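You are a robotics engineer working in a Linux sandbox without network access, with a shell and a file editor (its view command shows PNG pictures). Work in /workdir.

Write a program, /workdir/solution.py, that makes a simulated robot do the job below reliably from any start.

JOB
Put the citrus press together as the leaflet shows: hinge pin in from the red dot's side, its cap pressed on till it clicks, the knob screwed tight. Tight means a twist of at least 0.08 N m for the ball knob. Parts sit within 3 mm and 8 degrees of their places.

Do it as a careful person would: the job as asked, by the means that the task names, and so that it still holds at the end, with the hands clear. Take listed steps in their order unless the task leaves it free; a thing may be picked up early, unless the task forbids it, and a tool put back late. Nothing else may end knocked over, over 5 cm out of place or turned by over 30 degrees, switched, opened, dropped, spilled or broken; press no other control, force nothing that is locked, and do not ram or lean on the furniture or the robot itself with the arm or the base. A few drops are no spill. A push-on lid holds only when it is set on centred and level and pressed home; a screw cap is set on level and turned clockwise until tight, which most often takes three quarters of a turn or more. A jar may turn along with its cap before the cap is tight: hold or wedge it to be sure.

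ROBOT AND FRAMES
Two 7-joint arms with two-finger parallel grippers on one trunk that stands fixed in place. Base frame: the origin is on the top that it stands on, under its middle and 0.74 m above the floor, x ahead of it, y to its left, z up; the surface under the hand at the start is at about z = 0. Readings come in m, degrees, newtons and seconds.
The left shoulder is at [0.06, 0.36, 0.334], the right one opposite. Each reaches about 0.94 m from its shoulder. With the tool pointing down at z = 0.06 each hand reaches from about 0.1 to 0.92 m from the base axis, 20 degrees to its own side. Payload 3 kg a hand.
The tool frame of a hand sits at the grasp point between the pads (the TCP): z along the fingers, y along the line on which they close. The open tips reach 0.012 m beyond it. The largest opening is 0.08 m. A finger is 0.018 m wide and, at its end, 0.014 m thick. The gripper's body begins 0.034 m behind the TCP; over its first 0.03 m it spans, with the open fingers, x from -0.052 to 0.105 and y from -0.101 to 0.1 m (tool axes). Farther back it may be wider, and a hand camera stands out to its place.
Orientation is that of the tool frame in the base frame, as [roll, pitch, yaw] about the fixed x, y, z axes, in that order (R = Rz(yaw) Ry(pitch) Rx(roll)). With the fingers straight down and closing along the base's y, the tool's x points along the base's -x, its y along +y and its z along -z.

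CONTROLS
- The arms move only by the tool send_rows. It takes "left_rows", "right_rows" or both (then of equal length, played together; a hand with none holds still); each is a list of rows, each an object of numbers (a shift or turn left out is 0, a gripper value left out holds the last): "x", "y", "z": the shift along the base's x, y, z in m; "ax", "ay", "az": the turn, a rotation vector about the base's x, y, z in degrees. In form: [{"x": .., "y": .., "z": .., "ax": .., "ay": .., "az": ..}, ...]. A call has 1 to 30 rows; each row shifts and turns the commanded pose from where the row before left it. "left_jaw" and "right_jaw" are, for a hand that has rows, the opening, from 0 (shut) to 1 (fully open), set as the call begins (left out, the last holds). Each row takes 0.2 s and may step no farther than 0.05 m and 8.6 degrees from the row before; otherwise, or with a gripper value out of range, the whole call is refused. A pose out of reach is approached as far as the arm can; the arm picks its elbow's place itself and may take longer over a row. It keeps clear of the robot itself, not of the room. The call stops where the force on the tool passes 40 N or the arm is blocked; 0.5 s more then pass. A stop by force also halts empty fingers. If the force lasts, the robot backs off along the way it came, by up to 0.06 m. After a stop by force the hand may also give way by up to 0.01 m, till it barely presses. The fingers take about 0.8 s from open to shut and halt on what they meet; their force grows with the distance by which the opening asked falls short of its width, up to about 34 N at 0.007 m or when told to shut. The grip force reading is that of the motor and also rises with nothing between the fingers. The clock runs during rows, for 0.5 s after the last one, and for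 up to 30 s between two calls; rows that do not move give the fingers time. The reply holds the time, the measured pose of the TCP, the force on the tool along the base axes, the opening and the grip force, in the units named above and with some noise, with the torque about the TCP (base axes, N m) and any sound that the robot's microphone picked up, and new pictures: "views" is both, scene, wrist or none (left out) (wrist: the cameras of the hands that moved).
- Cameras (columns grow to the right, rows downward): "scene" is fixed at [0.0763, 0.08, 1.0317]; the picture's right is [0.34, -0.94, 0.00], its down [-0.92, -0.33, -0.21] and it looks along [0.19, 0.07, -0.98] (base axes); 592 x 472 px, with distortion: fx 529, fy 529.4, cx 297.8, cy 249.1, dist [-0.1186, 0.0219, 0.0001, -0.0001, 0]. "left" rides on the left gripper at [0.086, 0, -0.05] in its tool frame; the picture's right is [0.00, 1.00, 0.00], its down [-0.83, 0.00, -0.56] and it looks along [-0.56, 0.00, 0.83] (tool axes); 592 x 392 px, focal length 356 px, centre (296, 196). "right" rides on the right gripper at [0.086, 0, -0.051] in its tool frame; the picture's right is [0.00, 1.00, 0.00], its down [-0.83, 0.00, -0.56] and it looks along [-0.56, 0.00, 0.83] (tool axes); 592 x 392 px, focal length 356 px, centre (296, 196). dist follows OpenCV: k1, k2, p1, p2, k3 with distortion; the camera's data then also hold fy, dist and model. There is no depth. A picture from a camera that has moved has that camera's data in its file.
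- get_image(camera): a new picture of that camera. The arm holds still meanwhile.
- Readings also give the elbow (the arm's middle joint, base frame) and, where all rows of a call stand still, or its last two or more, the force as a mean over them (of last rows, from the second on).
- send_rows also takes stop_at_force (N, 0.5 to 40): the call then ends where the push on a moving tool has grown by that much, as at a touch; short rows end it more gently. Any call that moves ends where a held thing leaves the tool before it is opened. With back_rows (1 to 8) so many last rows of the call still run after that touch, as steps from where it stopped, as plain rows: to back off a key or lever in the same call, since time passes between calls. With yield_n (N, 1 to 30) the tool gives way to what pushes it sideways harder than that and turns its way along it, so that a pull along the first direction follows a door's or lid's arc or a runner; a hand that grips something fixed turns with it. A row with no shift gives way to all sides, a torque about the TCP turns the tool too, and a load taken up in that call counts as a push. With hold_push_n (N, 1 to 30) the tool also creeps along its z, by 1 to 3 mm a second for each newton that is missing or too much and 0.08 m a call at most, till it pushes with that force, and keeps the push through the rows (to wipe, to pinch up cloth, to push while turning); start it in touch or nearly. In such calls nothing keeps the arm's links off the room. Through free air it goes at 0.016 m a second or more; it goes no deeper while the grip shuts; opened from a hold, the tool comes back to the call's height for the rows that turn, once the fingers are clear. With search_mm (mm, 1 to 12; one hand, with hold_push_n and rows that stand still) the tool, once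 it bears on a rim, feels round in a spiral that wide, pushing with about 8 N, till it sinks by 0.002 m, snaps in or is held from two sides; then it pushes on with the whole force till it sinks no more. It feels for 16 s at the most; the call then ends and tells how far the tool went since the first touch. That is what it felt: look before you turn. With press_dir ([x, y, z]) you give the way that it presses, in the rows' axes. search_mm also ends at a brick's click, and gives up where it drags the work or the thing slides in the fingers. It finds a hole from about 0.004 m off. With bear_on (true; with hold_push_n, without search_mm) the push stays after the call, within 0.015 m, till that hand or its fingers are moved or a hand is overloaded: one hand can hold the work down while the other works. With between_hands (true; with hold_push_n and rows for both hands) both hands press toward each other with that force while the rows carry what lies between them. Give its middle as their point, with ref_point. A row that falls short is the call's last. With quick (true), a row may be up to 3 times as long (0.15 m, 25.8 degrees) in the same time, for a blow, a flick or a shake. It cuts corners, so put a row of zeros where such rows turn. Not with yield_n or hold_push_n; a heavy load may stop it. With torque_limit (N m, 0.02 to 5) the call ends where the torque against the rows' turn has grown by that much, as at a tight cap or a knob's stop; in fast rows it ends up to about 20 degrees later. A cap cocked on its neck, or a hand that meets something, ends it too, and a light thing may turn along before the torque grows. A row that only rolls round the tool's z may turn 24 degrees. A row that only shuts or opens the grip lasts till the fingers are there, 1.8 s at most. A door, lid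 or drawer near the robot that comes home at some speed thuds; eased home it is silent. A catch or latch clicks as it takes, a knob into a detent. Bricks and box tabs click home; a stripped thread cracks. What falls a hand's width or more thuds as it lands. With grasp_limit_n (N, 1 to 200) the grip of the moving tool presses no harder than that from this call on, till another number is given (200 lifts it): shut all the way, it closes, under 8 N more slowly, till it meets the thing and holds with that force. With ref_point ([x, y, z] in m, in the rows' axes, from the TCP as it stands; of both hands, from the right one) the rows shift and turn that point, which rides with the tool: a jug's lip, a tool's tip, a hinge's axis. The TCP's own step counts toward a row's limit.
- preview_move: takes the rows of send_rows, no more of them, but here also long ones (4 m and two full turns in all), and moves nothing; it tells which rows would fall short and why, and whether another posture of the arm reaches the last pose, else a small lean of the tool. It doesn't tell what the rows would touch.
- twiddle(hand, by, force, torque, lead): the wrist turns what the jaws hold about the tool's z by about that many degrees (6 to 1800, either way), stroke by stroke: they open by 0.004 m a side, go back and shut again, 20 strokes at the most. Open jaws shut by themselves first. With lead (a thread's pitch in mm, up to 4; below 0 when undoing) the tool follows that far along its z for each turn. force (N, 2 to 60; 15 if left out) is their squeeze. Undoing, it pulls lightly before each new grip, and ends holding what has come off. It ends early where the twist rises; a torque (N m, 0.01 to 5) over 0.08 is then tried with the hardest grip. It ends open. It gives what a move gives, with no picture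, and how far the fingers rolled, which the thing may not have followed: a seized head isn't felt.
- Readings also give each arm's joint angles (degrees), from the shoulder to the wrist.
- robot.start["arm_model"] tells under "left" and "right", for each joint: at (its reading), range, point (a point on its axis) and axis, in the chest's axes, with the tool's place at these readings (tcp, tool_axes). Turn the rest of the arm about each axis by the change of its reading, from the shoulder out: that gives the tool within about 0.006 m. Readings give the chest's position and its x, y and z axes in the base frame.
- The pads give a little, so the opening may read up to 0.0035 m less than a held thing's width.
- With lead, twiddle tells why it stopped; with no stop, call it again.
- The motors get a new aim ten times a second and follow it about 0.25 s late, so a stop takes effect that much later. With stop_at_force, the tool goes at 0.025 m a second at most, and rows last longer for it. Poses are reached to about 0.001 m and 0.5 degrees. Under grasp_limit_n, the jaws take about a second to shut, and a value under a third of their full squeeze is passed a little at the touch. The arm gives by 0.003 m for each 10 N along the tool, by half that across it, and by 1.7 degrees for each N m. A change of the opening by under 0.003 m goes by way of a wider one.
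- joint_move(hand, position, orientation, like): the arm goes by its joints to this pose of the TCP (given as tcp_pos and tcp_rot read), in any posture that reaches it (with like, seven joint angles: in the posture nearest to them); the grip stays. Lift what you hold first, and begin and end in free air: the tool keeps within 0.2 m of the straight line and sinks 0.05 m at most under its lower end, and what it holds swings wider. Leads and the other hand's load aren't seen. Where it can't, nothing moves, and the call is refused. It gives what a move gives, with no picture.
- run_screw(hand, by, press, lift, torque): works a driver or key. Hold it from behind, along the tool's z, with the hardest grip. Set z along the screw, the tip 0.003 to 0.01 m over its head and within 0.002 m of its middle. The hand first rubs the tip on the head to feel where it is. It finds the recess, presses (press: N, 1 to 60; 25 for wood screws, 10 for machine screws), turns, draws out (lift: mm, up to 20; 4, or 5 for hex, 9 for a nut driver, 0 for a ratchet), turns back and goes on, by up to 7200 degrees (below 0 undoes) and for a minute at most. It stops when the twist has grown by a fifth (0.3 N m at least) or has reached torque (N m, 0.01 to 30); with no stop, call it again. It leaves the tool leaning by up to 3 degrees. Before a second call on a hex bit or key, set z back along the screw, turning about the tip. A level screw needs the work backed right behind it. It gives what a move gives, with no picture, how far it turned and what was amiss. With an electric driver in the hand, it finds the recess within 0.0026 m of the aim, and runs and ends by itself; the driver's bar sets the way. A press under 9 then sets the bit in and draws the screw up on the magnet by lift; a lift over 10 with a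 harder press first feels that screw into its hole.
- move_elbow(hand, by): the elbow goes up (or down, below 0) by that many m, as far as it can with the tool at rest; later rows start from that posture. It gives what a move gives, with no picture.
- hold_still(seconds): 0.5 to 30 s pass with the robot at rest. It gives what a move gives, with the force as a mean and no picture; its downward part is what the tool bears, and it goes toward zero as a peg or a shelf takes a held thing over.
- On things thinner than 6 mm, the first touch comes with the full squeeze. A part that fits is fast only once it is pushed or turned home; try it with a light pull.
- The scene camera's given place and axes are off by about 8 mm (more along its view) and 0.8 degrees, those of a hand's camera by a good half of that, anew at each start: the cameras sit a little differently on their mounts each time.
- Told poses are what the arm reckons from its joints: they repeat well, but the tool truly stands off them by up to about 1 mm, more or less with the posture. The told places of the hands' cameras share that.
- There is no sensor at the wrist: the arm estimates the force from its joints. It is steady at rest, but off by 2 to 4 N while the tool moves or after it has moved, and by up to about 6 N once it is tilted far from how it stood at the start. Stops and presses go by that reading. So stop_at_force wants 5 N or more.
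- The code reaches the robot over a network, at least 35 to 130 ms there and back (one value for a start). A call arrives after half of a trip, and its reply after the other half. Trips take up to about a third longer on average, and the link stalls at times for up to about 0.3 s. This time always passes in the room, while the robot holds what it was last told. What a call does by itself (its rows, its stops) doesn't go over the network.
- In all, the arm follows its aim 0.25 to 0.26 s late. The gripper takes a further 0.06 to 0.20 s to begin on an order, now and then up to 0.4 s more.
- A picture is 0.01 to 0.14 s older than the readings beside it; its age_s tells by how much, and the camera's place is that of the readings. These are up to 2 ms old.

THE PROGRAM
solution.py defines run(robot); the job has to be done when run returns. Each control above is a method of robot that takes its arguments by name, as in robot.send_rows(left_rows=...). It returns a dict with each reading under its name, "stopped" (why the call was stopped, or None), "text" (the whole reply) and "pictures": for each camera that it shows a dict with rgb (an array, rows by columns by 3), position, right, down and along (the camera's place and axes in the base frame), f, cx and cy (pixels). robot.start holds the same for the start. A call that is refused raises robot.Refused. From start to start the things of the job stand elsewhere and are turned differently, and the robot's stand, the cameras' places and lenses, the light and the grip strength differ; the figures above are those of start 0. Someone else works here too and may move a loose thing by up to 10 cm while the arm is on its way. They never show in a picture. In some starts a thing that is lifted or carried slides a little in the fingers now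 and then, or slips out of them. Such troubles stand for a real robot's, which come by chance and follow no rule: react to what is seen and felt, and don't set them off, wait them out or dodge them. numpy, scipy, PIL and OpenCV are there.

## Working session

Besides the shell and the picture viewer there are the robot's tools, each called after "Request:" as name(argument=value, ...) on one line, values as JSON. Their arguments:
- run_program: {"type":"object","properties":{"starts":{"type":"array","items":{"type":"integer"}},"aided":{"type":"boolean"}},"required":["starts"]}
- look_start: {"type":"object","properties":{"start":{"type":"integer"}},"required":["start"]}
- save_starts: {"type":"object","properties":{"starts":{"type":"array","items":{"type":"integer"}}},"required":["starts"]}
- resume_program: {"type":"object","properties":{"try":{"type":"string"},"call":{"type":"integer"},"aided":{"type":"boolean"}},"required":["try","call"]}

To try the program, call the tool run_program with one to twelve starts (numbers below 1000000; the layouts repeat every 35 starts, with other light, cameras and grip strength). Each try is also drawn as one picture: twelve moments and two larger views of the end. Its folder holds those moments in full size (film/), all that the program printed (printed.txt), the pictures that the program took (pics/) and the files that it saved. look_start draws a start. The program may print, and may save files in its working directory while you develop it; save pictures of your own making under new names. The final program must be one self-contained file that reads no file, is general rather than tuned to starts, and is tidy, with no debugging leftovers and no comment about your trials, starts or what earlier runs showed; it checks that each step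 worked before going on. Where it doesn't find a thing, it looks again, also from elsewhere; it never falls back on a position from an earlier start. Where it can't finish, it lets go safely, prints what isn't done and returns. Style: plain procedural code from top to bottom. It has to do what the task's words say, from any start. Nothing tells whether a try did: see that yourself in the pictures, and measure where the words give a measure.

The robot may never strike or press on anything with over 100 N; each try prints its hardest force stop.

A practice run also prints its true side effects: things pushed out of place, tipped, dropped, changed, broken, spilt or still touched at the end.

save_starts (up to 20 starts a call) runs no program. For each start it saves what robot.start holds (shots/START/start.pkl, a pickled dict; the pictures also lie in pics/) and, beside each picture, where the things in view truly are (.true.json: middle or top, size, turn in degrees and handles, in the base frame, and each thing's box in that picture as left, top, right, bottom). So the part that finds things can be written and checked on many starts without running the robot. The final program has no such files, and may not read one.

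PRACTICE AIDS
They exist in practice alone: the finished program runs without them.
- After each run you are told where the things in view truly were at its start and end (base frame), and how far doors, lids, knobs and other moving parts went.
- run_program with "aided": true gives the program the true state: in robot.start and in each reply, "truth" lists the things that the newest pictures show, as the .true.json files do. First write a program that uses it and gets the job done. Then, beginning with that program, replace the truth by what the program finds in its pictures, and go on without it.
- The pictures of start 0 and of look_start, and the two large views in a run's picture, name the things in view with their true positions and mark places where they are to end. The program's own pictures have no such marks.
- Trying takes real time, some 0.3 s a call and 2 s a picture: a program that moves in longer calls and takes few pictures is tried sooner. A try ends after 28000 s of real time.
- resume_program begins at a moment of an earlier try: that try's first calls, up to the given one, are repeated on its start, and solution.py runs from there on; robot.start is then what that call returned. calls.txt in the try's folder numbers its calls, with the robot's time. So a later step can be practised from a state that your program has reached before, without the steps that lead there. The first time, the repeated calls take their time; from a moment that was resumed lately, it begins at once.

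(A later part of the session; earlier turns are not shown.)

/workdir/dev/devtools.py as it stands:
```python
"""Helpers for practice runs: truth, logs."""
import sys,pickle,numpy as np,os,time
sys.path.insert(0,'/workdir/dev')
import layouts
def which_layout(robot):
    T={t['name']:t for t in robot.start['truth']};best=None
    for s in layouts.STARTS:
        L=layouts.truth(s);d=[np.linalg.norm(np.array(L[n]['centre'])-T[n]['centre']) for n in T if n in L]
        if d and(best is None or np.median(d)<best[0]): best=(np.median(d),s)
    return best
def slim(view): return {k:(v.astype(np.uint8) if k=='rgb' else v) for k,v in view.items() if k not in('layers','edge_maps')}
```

View /workdir/dev/m1.png

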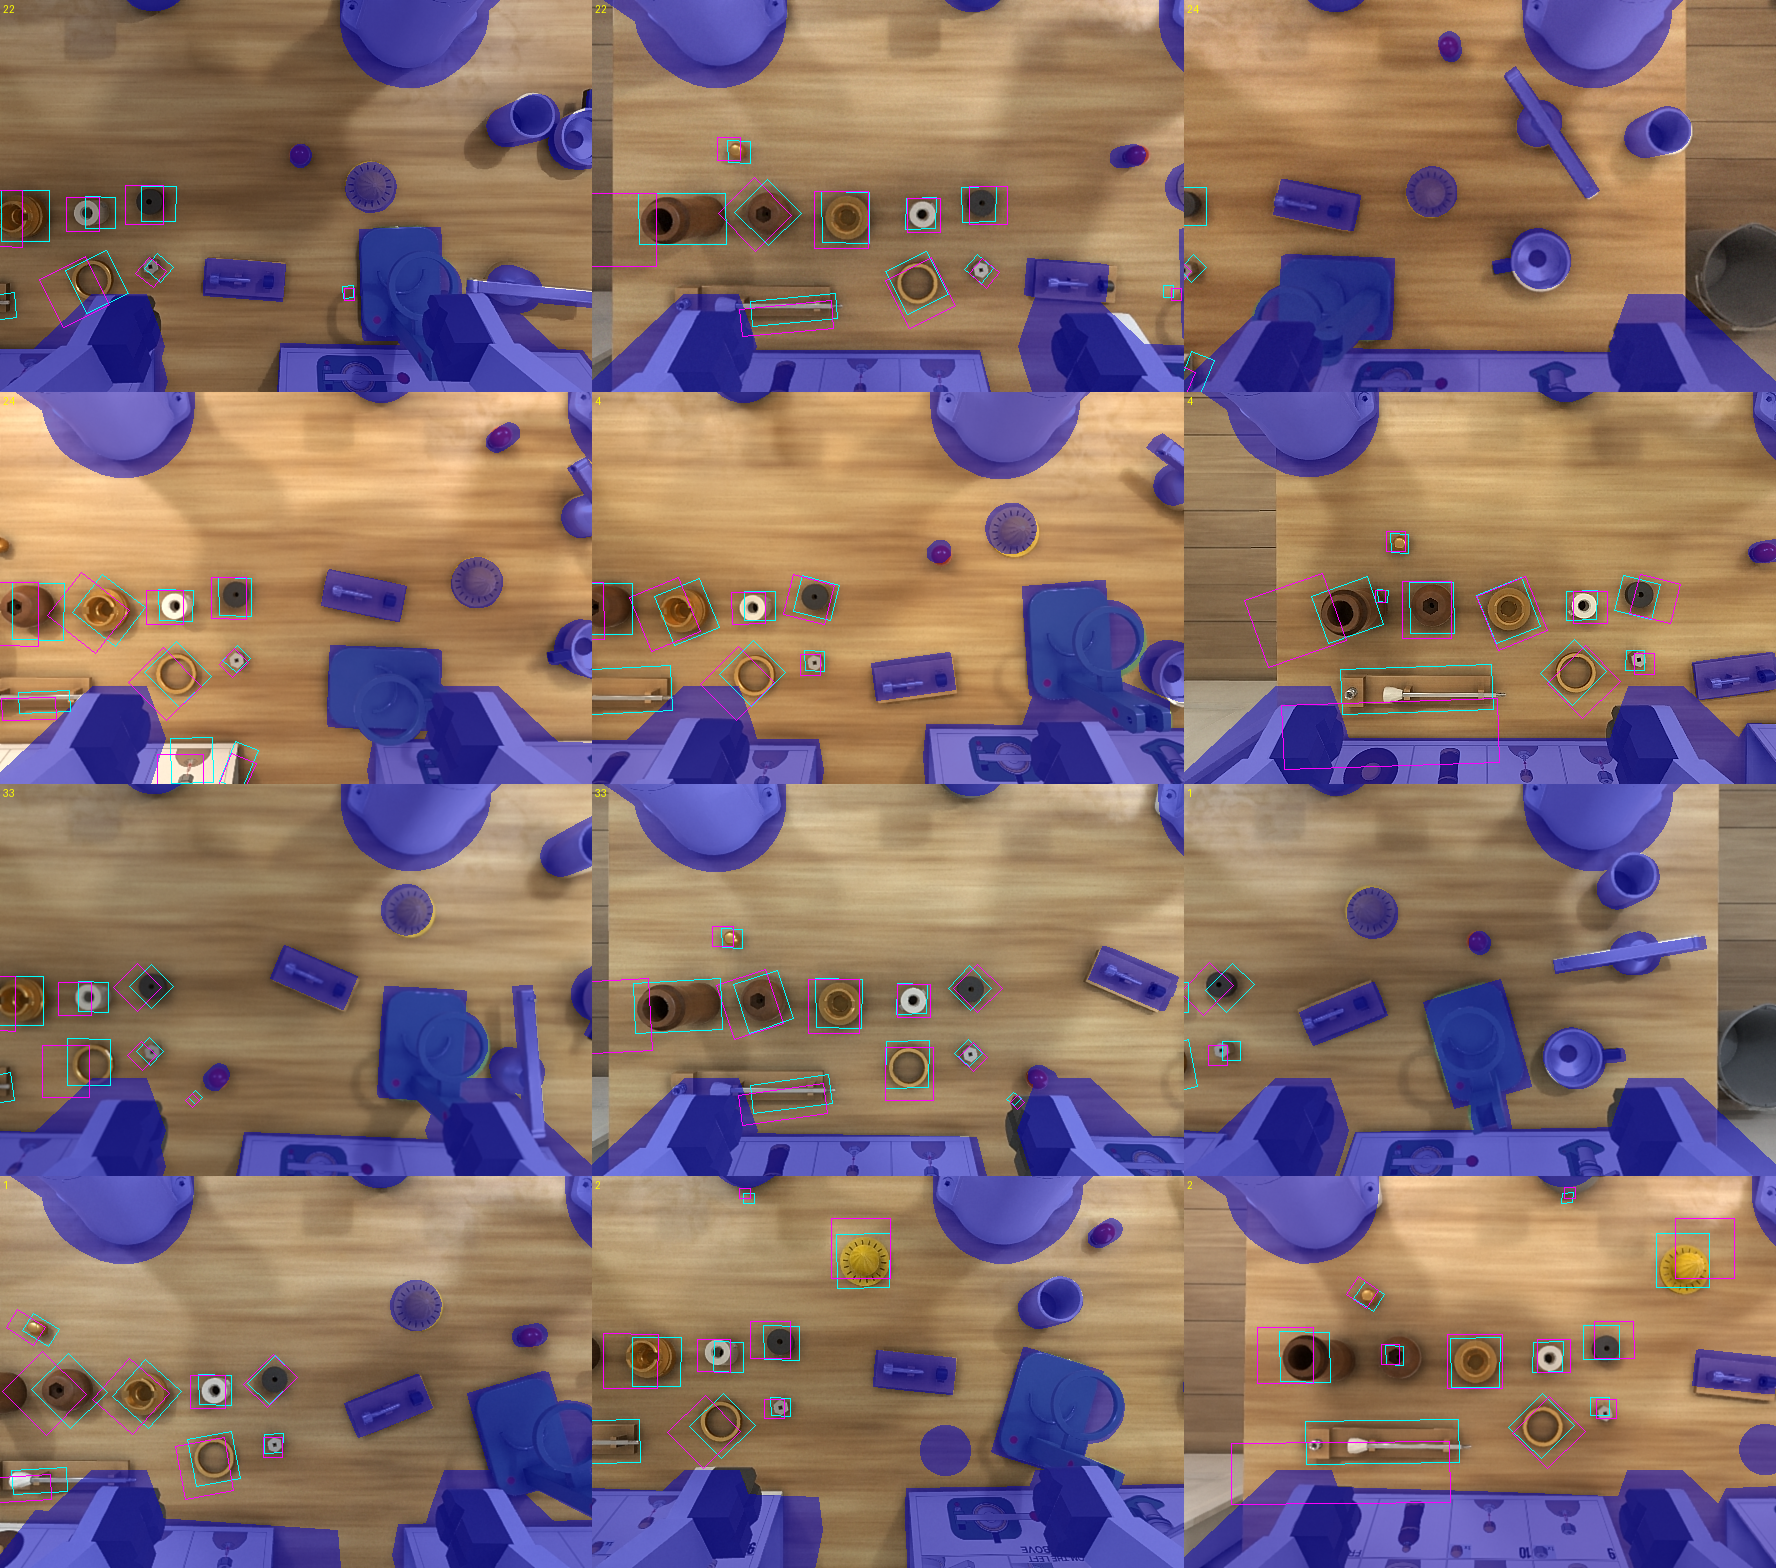

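```bash
cd /workdir/runs; sed -n '/^def body/,$p' 018_start12/solution.py; tail -n 32 018_start12/log.txt | cut -c1-330; cat 018_start12/printed.txt | cut -c1-200; cat 030_start12/printed.txt | cut -c1-200
```

```text
def body(robot):
    restore(robot,'/workdir/runs/017_start12/cp_cap_near.pkl');job['sent']={h:tcp(h) for h in SIDE}
    plan=job['plan'];hand=plan['hand'];goal=plan['put']['goal']
    let_go(hand);job['mounted'].append('cap');move(hand,shift(z=45)@tcp(hand));move(hand,plan['put']['path'][0]);check_stand(look(hand));print('cap',r1(miss('cap',goal)),'pin',r1(miss('pin',PLACE['pin'])[0]))
    S=job['at']['stand'];opts=[]
    for heading in(90,270):
        for tilt in(-30,-15,0,15,30,45):
            G=S@tool((-1.3,HINGE_Y,HINGE_Z+3),heading,tilt)
            opts.append(dict(cost=abs(tilt)/40,path=[raised(G,55),G]))
    best=min(filter(None,[choose(h,opts,80,[]) for h in SIDE]),key=lambda o:o['cost']);hand=best['hand'];print(hand,best['cost'])
    jaws(hand,80);set_out(hand,best);check_stand(look(hand))
    G=job['at']['stand']@inv(S)@best['path'][1]
    move(hand,raised(G,25));print(feel(hand,G));check_stand(look(hand),True)
    for f in(5,10,15,20,25,200):
        jaws(hand,0,f);print(f,r1(gap(hand)),job['read'][hand+'_finger_force'],r1(reading(hand,'ft_force')),[l for l in job['read']['text'].split('\n') if 'sound' in l.lower() or 'click' in l.lower()],[k for k in job['read'] if 'sound' in k])
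    check_stand(look(hand),True)
    jaws(hand,80);move(hand,raised(G,55));check_stand(look(hand));print('cap',r1(miss('cap',goal)),'pin',r1(miss('pin',PLACE['pin'])[0]))
    checkpoint('cap_done')
    name='knob';plan=plan_transfer(name,[job['at'][name]],lambda g:ways_to_mount(name,g),True)
    note('PLAN',name,plan['hand'],offline.tilt_of(plan['grasp']),plan['cost'])
    fetch(name,plan);hand,put=plan['hand'],plan['put'];goal=put['goal']
    set_out(hand,put);sight(hand,False);job['plan']=plan
    move(hand,aim(put['way'][0]));sight(hand);move(hand,aim(shift(z=18)@goal));sight(hand);checkpoint('knob_near')
    print(feel(hand,aim(shift(z=0)@goal),force=5,step=1));sight(hand);print(r1(miss(name,goal)),r1(reading(hand,'ft_force')))
    checkpoint('knob_on')
def run(robot): guarded(robot,body)
#234 408s body/fetch/move r {'right_rows': '1 rows sum [-1.9, -3.1, -23.8, 0.0, 0.0, 0.0]'} -> [304.8, -52.2, 73.2] gap 46.5 F [0.3, 0.0, 1.8] 
#235 409s body/fetch/look r {'right_rows': '2 rows sum [0.0, 0.0, 0.0, 0.0, 0.0, 0.0]', 'views': 'wrist'} -> [304.6, -52.3, 73.3] gap 46.5 F [1.1, -0.7, 0.1] 
   FIT6 locate {'knob': [-0.06, 0.16, 0.0, 0.0, 0.0, 0.0], 'slack': [-0.0, -0.0, -0.07, 0.0, -0.0, -0.0]} {'knob': 0.9}
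#236 410s body/fetch/move r {'right_rows': '2 rows sum [-0.2, 0.1, -34.9, 0.1, 0.0, 0.0]'} -> [304.9, -52.2, 38.7] gap 46.5 F [1.3, 1.2, 2.7] 
#237 411s body/fetch/feel r {'right_rows': '6 rows sum [-0.2, 0.0, -20.2, 0.0, -0.1, 0.0]', 'stop_at_force': 7} -> [304.5, -51.9, 17.8] gap 46.5 F [1.0, 0.2, 1.2] 
#238 413s body/fetch/jaws r {'right_rows': '2 rows sum [0.0, 0.0, 0.0, 0.0, 0.0, 0.0]', 'grasp_limit_n': 200, 'right_jaw': 0.0} -> [304.7, -51.7, 18.2] gap 26.6 F [2.6, -0.1, 1.7] 
#239 414s body/fetch/move r {'right_rows': '3 rows sum [0.0, 0.0, 10.1, 0.1, 0.0, 0.0]'} -> [304.2, -52.2, 28.9] gap 26.6 F [0.1, -0.4, -1.1] 
#240 415s body/fetch/move r {'right_rows': '2 rows sum [0.1, 0.0, 44.8, -0.2, 0.0, 0.0]'} -> [303.9, -52.3, 72.7] gap 26.6 F [1.3, 1.5, 0.7] 
#241 416s body/fetch/look r {'right_rows': '2 rows sum [0.0, 0.0, 0.0, 0.0, 0.0, 0.0]', 'views': 'wrist'} -> [304.1, -52.2, 72.9] gap 26.6 F [0.8, 0.8, 0.4] 
   FIT7 check_grip {'knob': [0.25, -0.01, 0.21, 0.01, 0.09, 0.0]} {'knob': 0.76}
   FIT8 check_grip {'knob': [0.8, -0.02, -0.05, 0.05, -1.14, 0.01]} {'knob': 0.77}
#242 420s guarded/body/set_out/swing r {'like': [48.0, -10.0, 13.0, 122.0, -18.0, 46.0, -21.0]} -> [358.8, 132.7, 436.9] gap 26.6 F [0.1, 0.2, -0.1] J [44.0, -10.0, 17.0, 121.0, -17.0, 46.0, -22.0] 
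#243 422s guarded/body/set_out/swing r {'like': [53.0, 12.0, 17.0, 120.0, -5.0, 49.0, -6.0]} -> [265.7, 177.1, 230.2] gap 26.6 F [2.2, -1.0, 2.4] J [51.0, 12.0, 18.0, 120.0, -5.0, 49.0, -6.0] 
#244 423s body/sight/look r {'right_rows': '2 rows sum [0.0, 0.0, 0.0, 0.0, 0.0, 0.0]', 'views': 'wrist'} -> [265.7, 177.1, 230.1] gap 26.6 F [1.7, -0.5, 1.3] 
   FIT9 check_grip {'knob': [0.06, -0.01, 0.07, 0.01, -0.08, -0.0]} {'knob': 0.8}
   FIT10 check_grip {'knob': [0.44, -0.06, -0.13, -0.02, -1.22, -0.0]} {'knob': 0.81}
   FIT11 check_stand {'slack': [-0.01, 0.01, 0.27, -0.01, -0.01, 0.0], 'stand': [0.73, -0.08, -0.0, 0.0, -0.0, 0.23], 'funnel': [-0.01, -0.02, 0.0, -0.01, 0.01, -0.07], 'reamer': [0.0, 0.06, -0.0, 0.0, 0.0, 0.0], 'lever': [-0.28, 0.47, -0.33, 0.41, -0.3, -0.04]} {'stand': 0.79, 'cup': 0.0, 'funnel': 0.93, 'reamer': 0.9, 'lever':
#245 424s guarded/body/move r {'right_rows': '1 rows sum [1.1, 10.0, -2.4, 0.3, 0.1, 0.2]'} -> [266.8, 187.2, 227.9] gap 26.6 F [1.9, 0.4, 0.1] 
#246 425s body/sight/look r {'right_rows': '2 rows sum [0.0, 0.0, 0.0, 0.0, 0.0, 0.0]', 'views': 'wrist'} -> [266.8, 187.1, 228.0] gap 26.6 F [2.0, 0.7, 0.2] 
   FIT12 check_grip {'knob': [0.02, -0.01, 0.01, 0.0, -0.11, -0.0]} {'knob': 0.8}
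   FIT13 check_grip {'knob': [0.35, -0.05, -0.17, -0.01, -1.13, 0.0]} {'knob': 0.79}
   FIT14 check_stand {'slack': [0.03, 0.08, 0.08, -0.01, 0.01, 0.0], 'stand': [0.06, 0.04, -0.0, 0.0, -0.0, -0.0], 'funnel': [-0.04, 0.03, 0.0, -0.01, -0.0, -0.04], 'reamer': [-0.06, -0.18, 0.0, 0.0, 0.0, -0.0], 'lever': [-0.08, 0.45, -0.11, 0.08, 0.16, 0.04]} {'stand': 0.93, 'cup': 0.0, 'funnel': 0.92, 'reamer': 0.19, 'lever': 
#247 426s guarded/body/move r {'right_rows': '2 rows sum [-0.2, 0.0, -36.8, -0.2, -0.1, 0.0]'} -> [266.2, 187.5, 190.8] gap 26.6 F [-0.3, -1.8, 1.7] 
#248 427s body/sight/look r {'right_rows': '2 rows sum [0.0, 0.0, 0.0, 0.0, 0.0, 0.0]', 'views': 'wrist'} -> [266.6, 187.3, 191.0] gap 26.6 F [0.5, -0.9, 0.9] 
   FIT15 check_grip {'knob': [0.0, -0.01, 0.0, 0.0, -0.1, -0.0]} {'knob': 0.78}
   FIT16 check_grip {'knob': [0.45, -0.07, -0.31, -0.04, -1.03, -0.01]} {'knob': 0.8}
   FIT17 check_stand {'slack': [-0.05, -0.05, 0.14, -0.01, 0.0, -0.0], 'stand': [-0.03, -0.05, -0.0, 0.0, -0.0, 0.0], 'funnel': [0.12, -0.04, 0.0, -0.01, 0.02, -0.01], 'reamer': [0.08, -0.11, 0.0, -0.0, -0.0, 0.0], 'lever': [0.01, -0.32, -0.16, -0.32, -0.13, -0.03]} {'stand': 0.91, 'cup': 0.0, 'funnel': 0.93, 'reamer': 0.65, 'le
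#249 430s guarded/body/feel r {'right_rows': '19 rows sum [0.2, -0.1, -18.0, -0.1, 0.1, 0.1]', 'stop_at_force': 5} -> [266.4, 187.2, 182.9] gap 26.6 F [-0.6, -1.6, 2.0] stopped in row 11 (right hand): the force on the tool changed by as much as was asked; the commanded pose now lies on the row's line, as far along as the tool go
#250 432s body/sight/look r {'right_rows': '2 rows sum [0.0, 0.0, 0.0, 0.0, 0.0, 0.0]', 'views': 'wrist'} -> [266.4, 187.3, 183.2] gap 26.6 F [0.0, -2.2, 1.6] 
   FIT18 check_grip {'knob': [0.02, -0.0, 0.01, -0.0, -0.1, 0.0]} {'knob': 0.82}
   FIT19 check_grip {'knob': [0.34, -0.04, -0.18, -0.06, -1.02, -0.0]} {'knob': 0.81}
   FIT20 check_stand {'slack': [-0.02, -0.16, 0.46, -0.02, 0.02, -0.01], 'stand': [-0.11, -0.04, -0.0, 0.0, -0.0, 0.07], 'funnel': [-0.06, 0.06, 0.01, -0.02, 0.01, -0.1], 'reamer': [-0.05, -0.06, 0.0, 0.0, -0.0, 0.0], 'lever': [-0.06, -0.18, -0.52, 0.38, -0.46, 1.11]} {'stand': 0.85, 'cup': 0.0, 'funnel': 0.95, 'reamer': 0.77, '
cap [[0.8, 0.6, -0.2], [0.1, -1.6, 0.1]] pin [4.5, 0.2, -0.5]
left 2.7533193691529707
True
5 53.8 4.7 [-5.9, 0.0, -0.6] [] []
10 53.8 8.4 [-7.0, 1.6, 2.6] [] []
15 53.5 13.1 [-5.4, 0.4, -0.8] [] []
20 53.5 16.8 [-4.2, 1.3, -0.4] [] []
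25 53.2 22.6 [-5.5, 3.4, 1.5] [] []
200 53.2 27.8 [-5.3, 1.3, -0.4] [] []
cap [[0.5, 0.6, -0.2], [0.1, -1.6, 0.1]] pin [0.6, 0.1, -0.5]
checkpoint cap_done call 225
checkpoint knob_near call 248
False
[[0.4, 0.0, 10.6], [-0.4, 0.1, -0.2]] [0.0, -2.2, 1.6]
checkpoint knob_on call 250
real 88 s, cpu 8 s
-25 0.06 t 680.1 yaw 0.6 the twist at the wrist rose to the torque asked for  -1.0 2
-25 0.08 t 692.1 yaw 2.3 the twist at the wrist rose to the torque asked for  -1.0 2
-25 0.1 t 704.0 yaw 4.6 the twist at the wrist rose to the torque asked for  -2.0 2
-25 0.13 t 710.4 yaw 24.8 None  -25.0 1
120 0.15 t 723.7 yaw -38.2 the twist at the wrist rose to the torque asked for  21.0 2
40 0.2 t 736.0 yaw -7.7 the twist at the wrist rose to the torque asked for  2.0 2
40 0.3 t 744.4 yaw -40.0 None  40.0 1
40 0.5 t 751.0 yaw -39.9 None  40.0 1
40 1 t 754.6 yaw -0.1 the jaws are shut, and hold nothing  0.0 0
real 105 s, cpu 1 s
```

```bash
cd /workdir/runs; cat 023_start32/printed.txt | cut -c1-200; cat 021_start32/printed.txt | cut -c1-200; cat 024_start32/printed.txt | cut -c1-200
```

```text
set at [330.0, -235.0, 7.8] 150.0
seen 0.85 [329.0, -238.4, 7.9] 149.7
seen 0.9 [328.5, -237.5, 7.9] 150.6
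seen 0.69 [329.7, -239.0, 8.0] 149.0
seen 0.87 [329.6, -237.6, 8.1] 149.7
[[0.0, -0.3, -0.8], [-0.1, -0.7, -0.2]] tilt 30
checkpoint pusher call 116
0 cap -1.5 pin 8.2 F -4.0 5.7 gap 15.1  
1 cap -1.0 pin 8.0 F -8.2 9.8 gap 15.1  
2 cap -1.1 pin 7.9 F -7.6 11.6 gap 15.1  
3 cap -0.7 pin 7.2 F -10.4 14.4 gap 15.1  
4 cap -0.0 pin 5.6 F -8.4 13.1 gap 15.3  
5 cap 1.4 pin 3.2 F -5.4 9.5 gap 15.1  
6 cap 1.3 pin 3.0 F -4.1 11.7 gap 15.1  
7 cap 0.1 pin 1.7 F -2.6 12.8 gap 15.1  
8 cap -0.3 pin 1.2 F -4.3 13.8 gap 15.1  
9 cap -1.0 pin 0.5 F -6.3 16.7 gap 15.1  
10 cap -1.2 pin 0.3 F -7.5 18.2 gap 15.1  
11 cap -1.1 pin 0.3 F -12.0 22.4 gap 15.1  
12 cap -1.1 pin 0.3 F -15.0 26.1 gap 15.1  
13 cap -0.9 pin 0.3 F -18.9 27.9 gap 15.1  
14 cap -1.3 pin 0.0 F -20.6 29.7 gap 15.1  
15 cap -1.4 pin -0.5 F -23.3 33.4 gap 15.1  
FAILED Trouble('the left hand fell short') move:757 < body:1264 < guarded:1241
real 206 s, cpu 42 s
checkpoint calibrated call 27
pin [[0.6, 0.1, -0.6], [0.1, -0.2, -0.0]]
pin [[0.4, 0.1, -0.6], [0.1, -0.2, -0.0]]
checkpoint pin_done call 53
[[-1.2, -0.4, -0.0], [0.1, -0.1, -0.2]] J [-13.0, -1.0, 13.0, -1.0, -6.0, 3.0, 5.0]
checkpoint cap_on call 74
checkpoint pusher call 77
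FAILED ValueError('operands could not be broadcast together with shapes (3,) (6,) ') call:1157 < body:1211 < guarded:1182
real 160 s, cpu 15 s
{'stand': np.float64(0.7181290136692461), 'pin': np.float64(0.7738943153194019), 'cap': np.float64(0.8908997023547137)} [0.3, 0.4, 0.2] [0.3, 0.8, 1.1]
5 59.4 4.2 
8 59.4 7.8 
12 59.2 12.4 
16 59.2 14.4 
20 59.0 19.5 
25 58.8 25.1 
200 59.0 25.4 

real 56 s, cpu 1 s
```

```bash
cd /workdir/runs; for r in 019 020 028 029; do echo "== $r"; sed -n '/^def body/,$p' ${r}_start12/solution.py | cut -c1-260; cat ${r}_start12/printed.txt | cut -c1-260; done; grep twiddle -h 02[089]*/log.txt 019*/log.txt | cut -c1-400 | head
```

```text
== 019
def body(robot):
    global S0
    restore(robot,'/workdir/runs/017_start12/cp_pin_done.pkl');job['sent']={h:tcp(h) for h in SIDE};job['held']='pin';job['mounted'].remove('pin')
    plan=job['plan'];hand=plan['hand'];goal=plan['put']['goal'];sight(hand);S0=job['at']['stand'];T=aim(goal)
    for d in(3,2,1,0,-1,-2):
        move(hand,shift(*S0[:3,0]*d)@T,step=.5);report(d,hand,'pin',goal)
    move(hand,T)
    let_go(hand);job['mounted'].append('pin');move(hand,shift(z=45)@tcp(hand));move(hand,job['plan']['put']['path'][0]);check_stand(look(hand));print('pin',r1(miss('pin',goal)))
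    checkpoint('pin_done');name='cap'
    plan=plan_transfer(name,[job['at'][name]],lambda g:ways_to_mount(name,g),True)
    fetch(name,plan);hand,put=plan['hand'],plan['put'];way,goal=put['way'],put['goal']
    set_out(hand,put);sight(hand,False);job['plan']=plan
    move(hand,aim(way[0]),aim(shift(-16)@goal));S0=job['at']['stand'];report('out',hand,'cap',goal);checkpoint('cap_near');T=aim(goal)
    for d in(-9,-7,-5,-4,-3,-2,-1,0,1,2,3):
        move(hand,shift(*S0[:3,0]*d)@T,step=1);report(d,hand,'cap',goal)
def run(robot): guarded(robot,body)
3 [3.5, -0.1, -0.1] F [1.9, 1.3, 0.4] stand [-0.0, 0.2, -0.1] []
2 [2.0, 0.2, -0.0] F [2.4, 1.4, -0.2] stand [-0.2, -0.2, -0.0] []
1 [1.1, -0.2, -0.1] F [1.5, 2.0, 0.8] stand [-0.1, -0.3, -0.0] []
0 [0.3, -0.2, 0.0] F [2.7, 1.2, 0.3] stand [-0.2, -0.0, -0.0] []
-1 [0.2, -0.2, 0.1] F [4.3, 0.0, -0.5] stand [-0.3, 0.0, -0.0] []
-2 [0.1, -0.2, -0.1] F [6.1, 1.9, 2.3] stand [-0.9, 0.1, 0.1] []
pin [[-0.3, 0.0, 0.2], [-0.2, 0.3, -0.2]]
checkpoint pin_done call 194
out [-16.0, 0.0, -0.6] F [0.4, 2.4, 0.9] stand [0.3, 0.2, -0.1] pin [1.2, 0.0, 0.2] []
checkpoint cap_near call 210
-9 [-9.1, 0.1, -0.1] F [0.0, 1.9, 1.6] stand [0.1, 0.0, 0.1] pin [1.2, 0.0, 0.2] []
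-7 [-6.6, -0.2, -0.3] F [-0.1, 2.5, 1.0] stand [0.3, -0.1, -0.1] pin [1.2, 0.0, 0.2] []
-5 [-5.1, 0.3, -0.4] F [-0.5, 2.3, 1.1] stand [-0.1, -0.0, 0.2] pin [1.7, -0.0, 0.2] []
-4 [-4.2, 0.6, -0.5] F [0.1, 3.1, 0.6] stand [0.3, 0.1, 0.3] pin [1.2, -0.0, 0.2] []
-3 [-2.9, 0.0, -0.5] F [-0.9, 3.8, 0.1] stand [0.2, 0.2, 0.1] pin [1.2, -0.0, 0.2] []
-2 [-2.0, 0.4, -0.6] F [-0.6, 3.0, 0.3] stand [0.1, 0.3, 0.1] pin [0.7, -0.0, 0.2] []
-1 [-0.9, -0.2, -0.7] F [-1.7, 2.0, 0.7] stand [0.0, -0.1, 0.2] pin [1.8, 0.0, 0.2] []
0 [-0.9, 0.0, -0.2] F [-4.7, 0.9, -0.6] stand [-0.1, -0.1, 0.2] pin [1.9, 0.0, 0.2] []
1 [-0.7, 0.1, 0.2] F [-6.3, -0.3, -0.7] stand [0.6, 0.3, 0.1] pin [0.6, 0.0, 0.2] []
2 [-0.3, 0.1, 0.5] F [-7.8, 0.8, 2.0] stand [0.5, 0.2, -0.1] pin [0.9, 0.0, 0.2] []
3 [0.0, 0.0, 0.8] F [-7.6, -1.1, 2.7] stand [1.0, 0.5, 0.1] pin [1.3, 0.0, 0.2] []
real 151 s, cpu 21 s
== 020
def body(robot):
    restore(robot,'/workdir/runs/019_start12/cp_pin_done.pkl');name='cap'
    plan=plan_transfer(name,[job['at'][name]],lambda g:ways_to_mount(name,g),True)
    fetch(name,plan);hand,put=plan['hand'],plan['put'];way,goal=put['way'],put['goal'];other=OTHER[hand];S1=job['at']['stand']
    set_out(hand,put);sight(hand,False);job['plan']=plan
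    move(hand,aim(way[0]),aim(shift(-16)@goal));sight(hand)
    move(hand,aim(shift(-1)@goal),step=2);sight(hand);print(r1(miss(name,goal)),'J',r1(reading(hand,'joint angles')-put['last_joints'],0))
    S=job['at']['stand'];u=S[:3,0];push=put['push'];path=[S@inv(S1)@T for T in push['path']]
    jaws(other,0);swing(other,push['path'][0],push['joints']);checkpoint('pusher')
    move(other,path[1]);move(other,shift(*u*7)@path[2],step=3);T=aim(goal)
    for k in range(16):
        b=np.clip((T[:3,3]-tcp(hand)[:3,3])@u-.3,-1,1.5);rows=lambda d:[dict(zip('xyz',(u*d/2e3).tolist()))]*2
        call('send_rows',**{hand+'_rows':rows(b),other+'_rows':rows(-1.2)})
        print(k,'cap %.1f pin %.1f'%((tcp(hand)-T)[:3,3]@u,(tcp(other)-path[2])[:3,3]@u),'F',r1(reading(hand,'ft_force')@u),r1(reading(other,'ft_force')@u),heard(),job['read']['stopped'] or '')
        if heard() or abs(reading(other,'ft_force')@u)>30: break
    print(job['read']['text'][-400:]);print(list(job['read']))
    job['sent']={h:tcp(h) for h in SIDE}
    look(hand);move(other,path[1],path[0]);park(other)
    let_go(hand);print(heard());job['mounted'].append('cap');move(hand,aim(way[0]));move(hand,put['path'][0]);print(check_stand(look(hand)),r1(miss('cap',goal)),r1(miss('pin',PLACE['pin'])))
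    checkpoint('cap_done')
def run(robot): guarded(robot,body)
[[-1.2, -0.2, -0.4], [-0.1, 0.1, -0.3]] J [-20.0, -0.0, 21.0, 0.0, -5.0, -1.0, 5.0]
FAILED Trouble('no free way for the left arm') route:477 < swing:702 < body:1195 < guarded:1182
real 59 s, cpu 12 s
== 028
def body(robot):
    restore(robot,'/workdir/runs/018_start12/cp_knob_on.pkl');hand='right';job['holder']=hand;goal=job['plan']['put']['goal'];z0=(job['at']['stand']@goal@inv(job['in_hand']))[2,3]
    print(offline.tilt_of(job['plan']['grasp']),[v for k,v in job['read'].items() if 'allow' in k])
    for k in range(6):
        call('twiddle',hand=hand,by=360,force=15,torque=0.12,lead=1.0)
        print(k,'t',job['read']['t'],'z',r1(tcp(hand)[2,3]-z0),'yaw',r1(yaw_of(tcp(hand))),'gap',r1(gap(hand)),r1(reading(hand,'ft_force')),r1(reading(hand,'ft_torque'),2),job['read']['stopped'],job['heard'],{k:v for k,v in job['read'].items() if not k.startsw
        if k==0: print(job['read']['text'][:500])
        job['sent'][hand]=tcp(hand);v=furnish(look(hand));st,seen=fit([v],['knob'],{'knob':(2,1,5,2,2,0)},5);print('   knob',r1(st['knob']),seen)
def run(robot): guarded(robot,body)
0 [[130.0, -230.0]]
0 t 459.4 z 9.8 yaw -101.7 gap 41.7 [1.8, -1.2, 0.3] [0.21, -0.02, -0.01] None  {'fingers rolled': 360.0, 'strokes': 4}
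t: 459.4
left_tcp_pos: [0.1723, 0.8835, 0.4428]
left_tcp_rot: [-179.8, -0.2, -102.0]
left_ft_force: [-1.8, -1.1, 0.9]
left_mean force: [-1.63, -0.96, 0.9]
left_ft_torque: [0.14, -0.22, 0.13]
left_finger_gap: 0.0801
left_finger_force: 0.1
left_joint angles: [-76.6, -4.8, -1.3, 107.8, 0.1, 77.2, 0.1]
left_elbow: [0.071, 0.4141, 0.6559]
right_tcp_pos: [0.2665, 0.1876, 0.1824]
right_tcp_rot: [179.9, -0.1, -101.7]
right_ft_force: [1.8, -1.2, 0.3]
right_mean force: [1.4, -1.65, 0.13]
right_ft_torque: 
   knob [1.4, 0.1, 2.6, -0.2, -0.1, -0.0] {'knob': np.float64(0.8152181057702927)}
1 t 489.0 z 9.1 yaw -101.7 gap 41.7 [0.4, 0.7, 0.8] [-0.13, 0.01, -0.04] None  {'fingers rolled': 360.0, 'strokes': 4}
   knob [1.2, 0.3, 2.8, -0.4, -0.1, 0.0] {'knob': np.float64(0.8176334924422778)}
2 t 518.4 z 7.6 yaw -102.1 gap 41.7 [1.6, -1.5, 0.6] [0.23, 0.12, 0.17] None  {'fingers rolled': 360.0, 'strokes': 4}
   knob [1.6, -0.2, 2.3, -0.4, -0.1, -0.0] {'knob': np.float64(0.8336298031466348)}
3 t 548.4 z 7.0 yaw -101.8 gap 41.7 [1.4, -1.5, 1.6] [0.17, 0.18, 0.01] None  {'fingers rolled': 360.0, 'strokes': 4}
   knob [0.1, 0.2, 0.6, -0.1, 0.1, -0.0] {'knob': np.float64(0.21742324699880555)}
4 t 578.2 z 6.2 yaw -101.7 gap 41.7 [1.4, 2.1, 0.9] [-0.24, 0.08, 0.06] None  {'fingers rolled': 360.0, 'strokes': 4}
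   knob [0.0, 0.1, 0.2, -0.2, 0.0, 0.0] {'knob': np.float64(0.20951693528331816)}
5 t 608.5 z 5.6 yaw -101.5 gap 41.7 [0.5, -1.4, 1.7] [0.06, -0.05, 0.01] None  {'fingers rolled': 360.0, 'strokes': 4}
   knob [0.0, 0.2, -1.0, -0.1, -0.0, -0.0] {'knob': np.float64(0.24422248110838948)}
real 333 s, cpu 2 s
== 029
def body(robot):
    restore(robot,'/workdir/runs/018_start12/cp_knob_on.pkl');hand='right';job['holder']=hand;goal=job['plan']['put']['goal'];z0=(job['at']['stand']@goal@inv(job['in_hand']))[2,3]
    job['sent'][hand]=tcp(hand);move(hand,raised(tcp(hand),-4.5));job.update(held=None,holder=None);job['mounted'].append('knob')
    for k in range(3):
        call('twiddle',hand=hand,by=720 if k==0 else 90,force=15,torque=0.12,lead=1.0)
        print(k,'t',job['read']['t'],'z',r1(tcp(hand)[2,3]-z0),'yaw',r1(yaw_of(tcp(hand))),'gap',r1(gap(hand)),r1(reading(hand,'ft_force')),r1(reading(hand,'ft_torque'),2),job['read']['stopped'],job['heard'],{k:v for k,v in job['read'].items() if not k.startsw
        if k==0: print(job['read']['text'][-300:])
        job['sent'][hand]=tcp(hand);job['at']['knob']=job['at']['stand']@PLACE['knob'];print(check_stand(look(hand),True),r1(miss('knob',PLACE['knob'])))
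    move(hand,raised(tcp(hand),55));print(check_stand(look(hand)),r1(miss('knob',PLACE['knob'])))
def run(robot): guarded(robot,body)
0 t 634.5 z 0.9 yaw -29.6 gap 41.7 [1.2, -0.9, 1.7] [0.08, -0.01, 0.0] the twist at the wrist rose to the torque asked for  {'fingers rolled': 104.0, 'strokes': 4}

right_joint angles: [31.4, 23.7, 39.9, 118.2, -23.9, 46.3, -64.3]
right_elbow: [0.19, -0.2181, 0.5982]
chest position: [-0.0001, -0.0, 0.334]
chest axes: [[1.0, 0.0, 0.0], [0.0, 1.0, 0.0], [0.0, 0.0, 1.0]]
fingers rolled: 104.0
strokes: 4
stopped: the twist at the wrist rose to the torque asked for
{'stand': np.float64(0.7799984523427417), 'cup': np.float64(0.8925182873552496), 'funnel': np.float64(0.8552090396996036), 'reamer': np.float64(0.0), 'lever': np.float64(0.7601803344508213), 'pin': np.float64(0.0), 'cap': np.float64(0.0), 'knob': np.float64(0.
1 t 648.9 z 0.4 yaw -35.2 gap 41.4 [0.3, -1.2, 0.5] [0.09, 0.02, 0.12] the twist at the wrist rose to the torque asked for  {'fingers rolled': 2.0, 'strokes': 2}
{'stand': np.float64(0.7658334747752261), 'cup': np.float64(0.8958648656095777), 'funnel': np.float64(0.8581117281134714), 'reamer': np.float64(0.0), 'lever': np.float64(0.7704560812681344), 'pin': np.float64(0.0), 'cap': np.float64(0.0), 'knob': np.float64(0.
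2 t 662.6 z 0.1 yaw -41.6 gap 41.2 [0.5, -1.3, 2.7] [0.17, 0.03, 0.05] the twist at the wrist rose to the torque asked for  {'fingers rolled': 2.0, 'strokes': 2}
{'stand': np.float64(0.8092985163009706), 'cup': np.float64(0.9090607961018881), 'funnel': np.float64(0.8657483960845852), 'reamer': np.float64(0.0), 'lever': np.float64(0.8065297011206274), 'pin': np.float64(0.0), 'cap': np.float64(0.0), 'knob': np.float64(0.
{'stand': np.float64(0.7750454913086605), 'cup': np.float64(0.9108431592132106), 'funnel': np.float64(0.8901345714142448), 'reamer': np.float64(0.5655745362774247), 'lever': np.float64(0.6722774062844286), 'pin': np.float64(0.0), 'cap': np.float64(0.0), 'knob'
real 94 s, cpu 4 s
```

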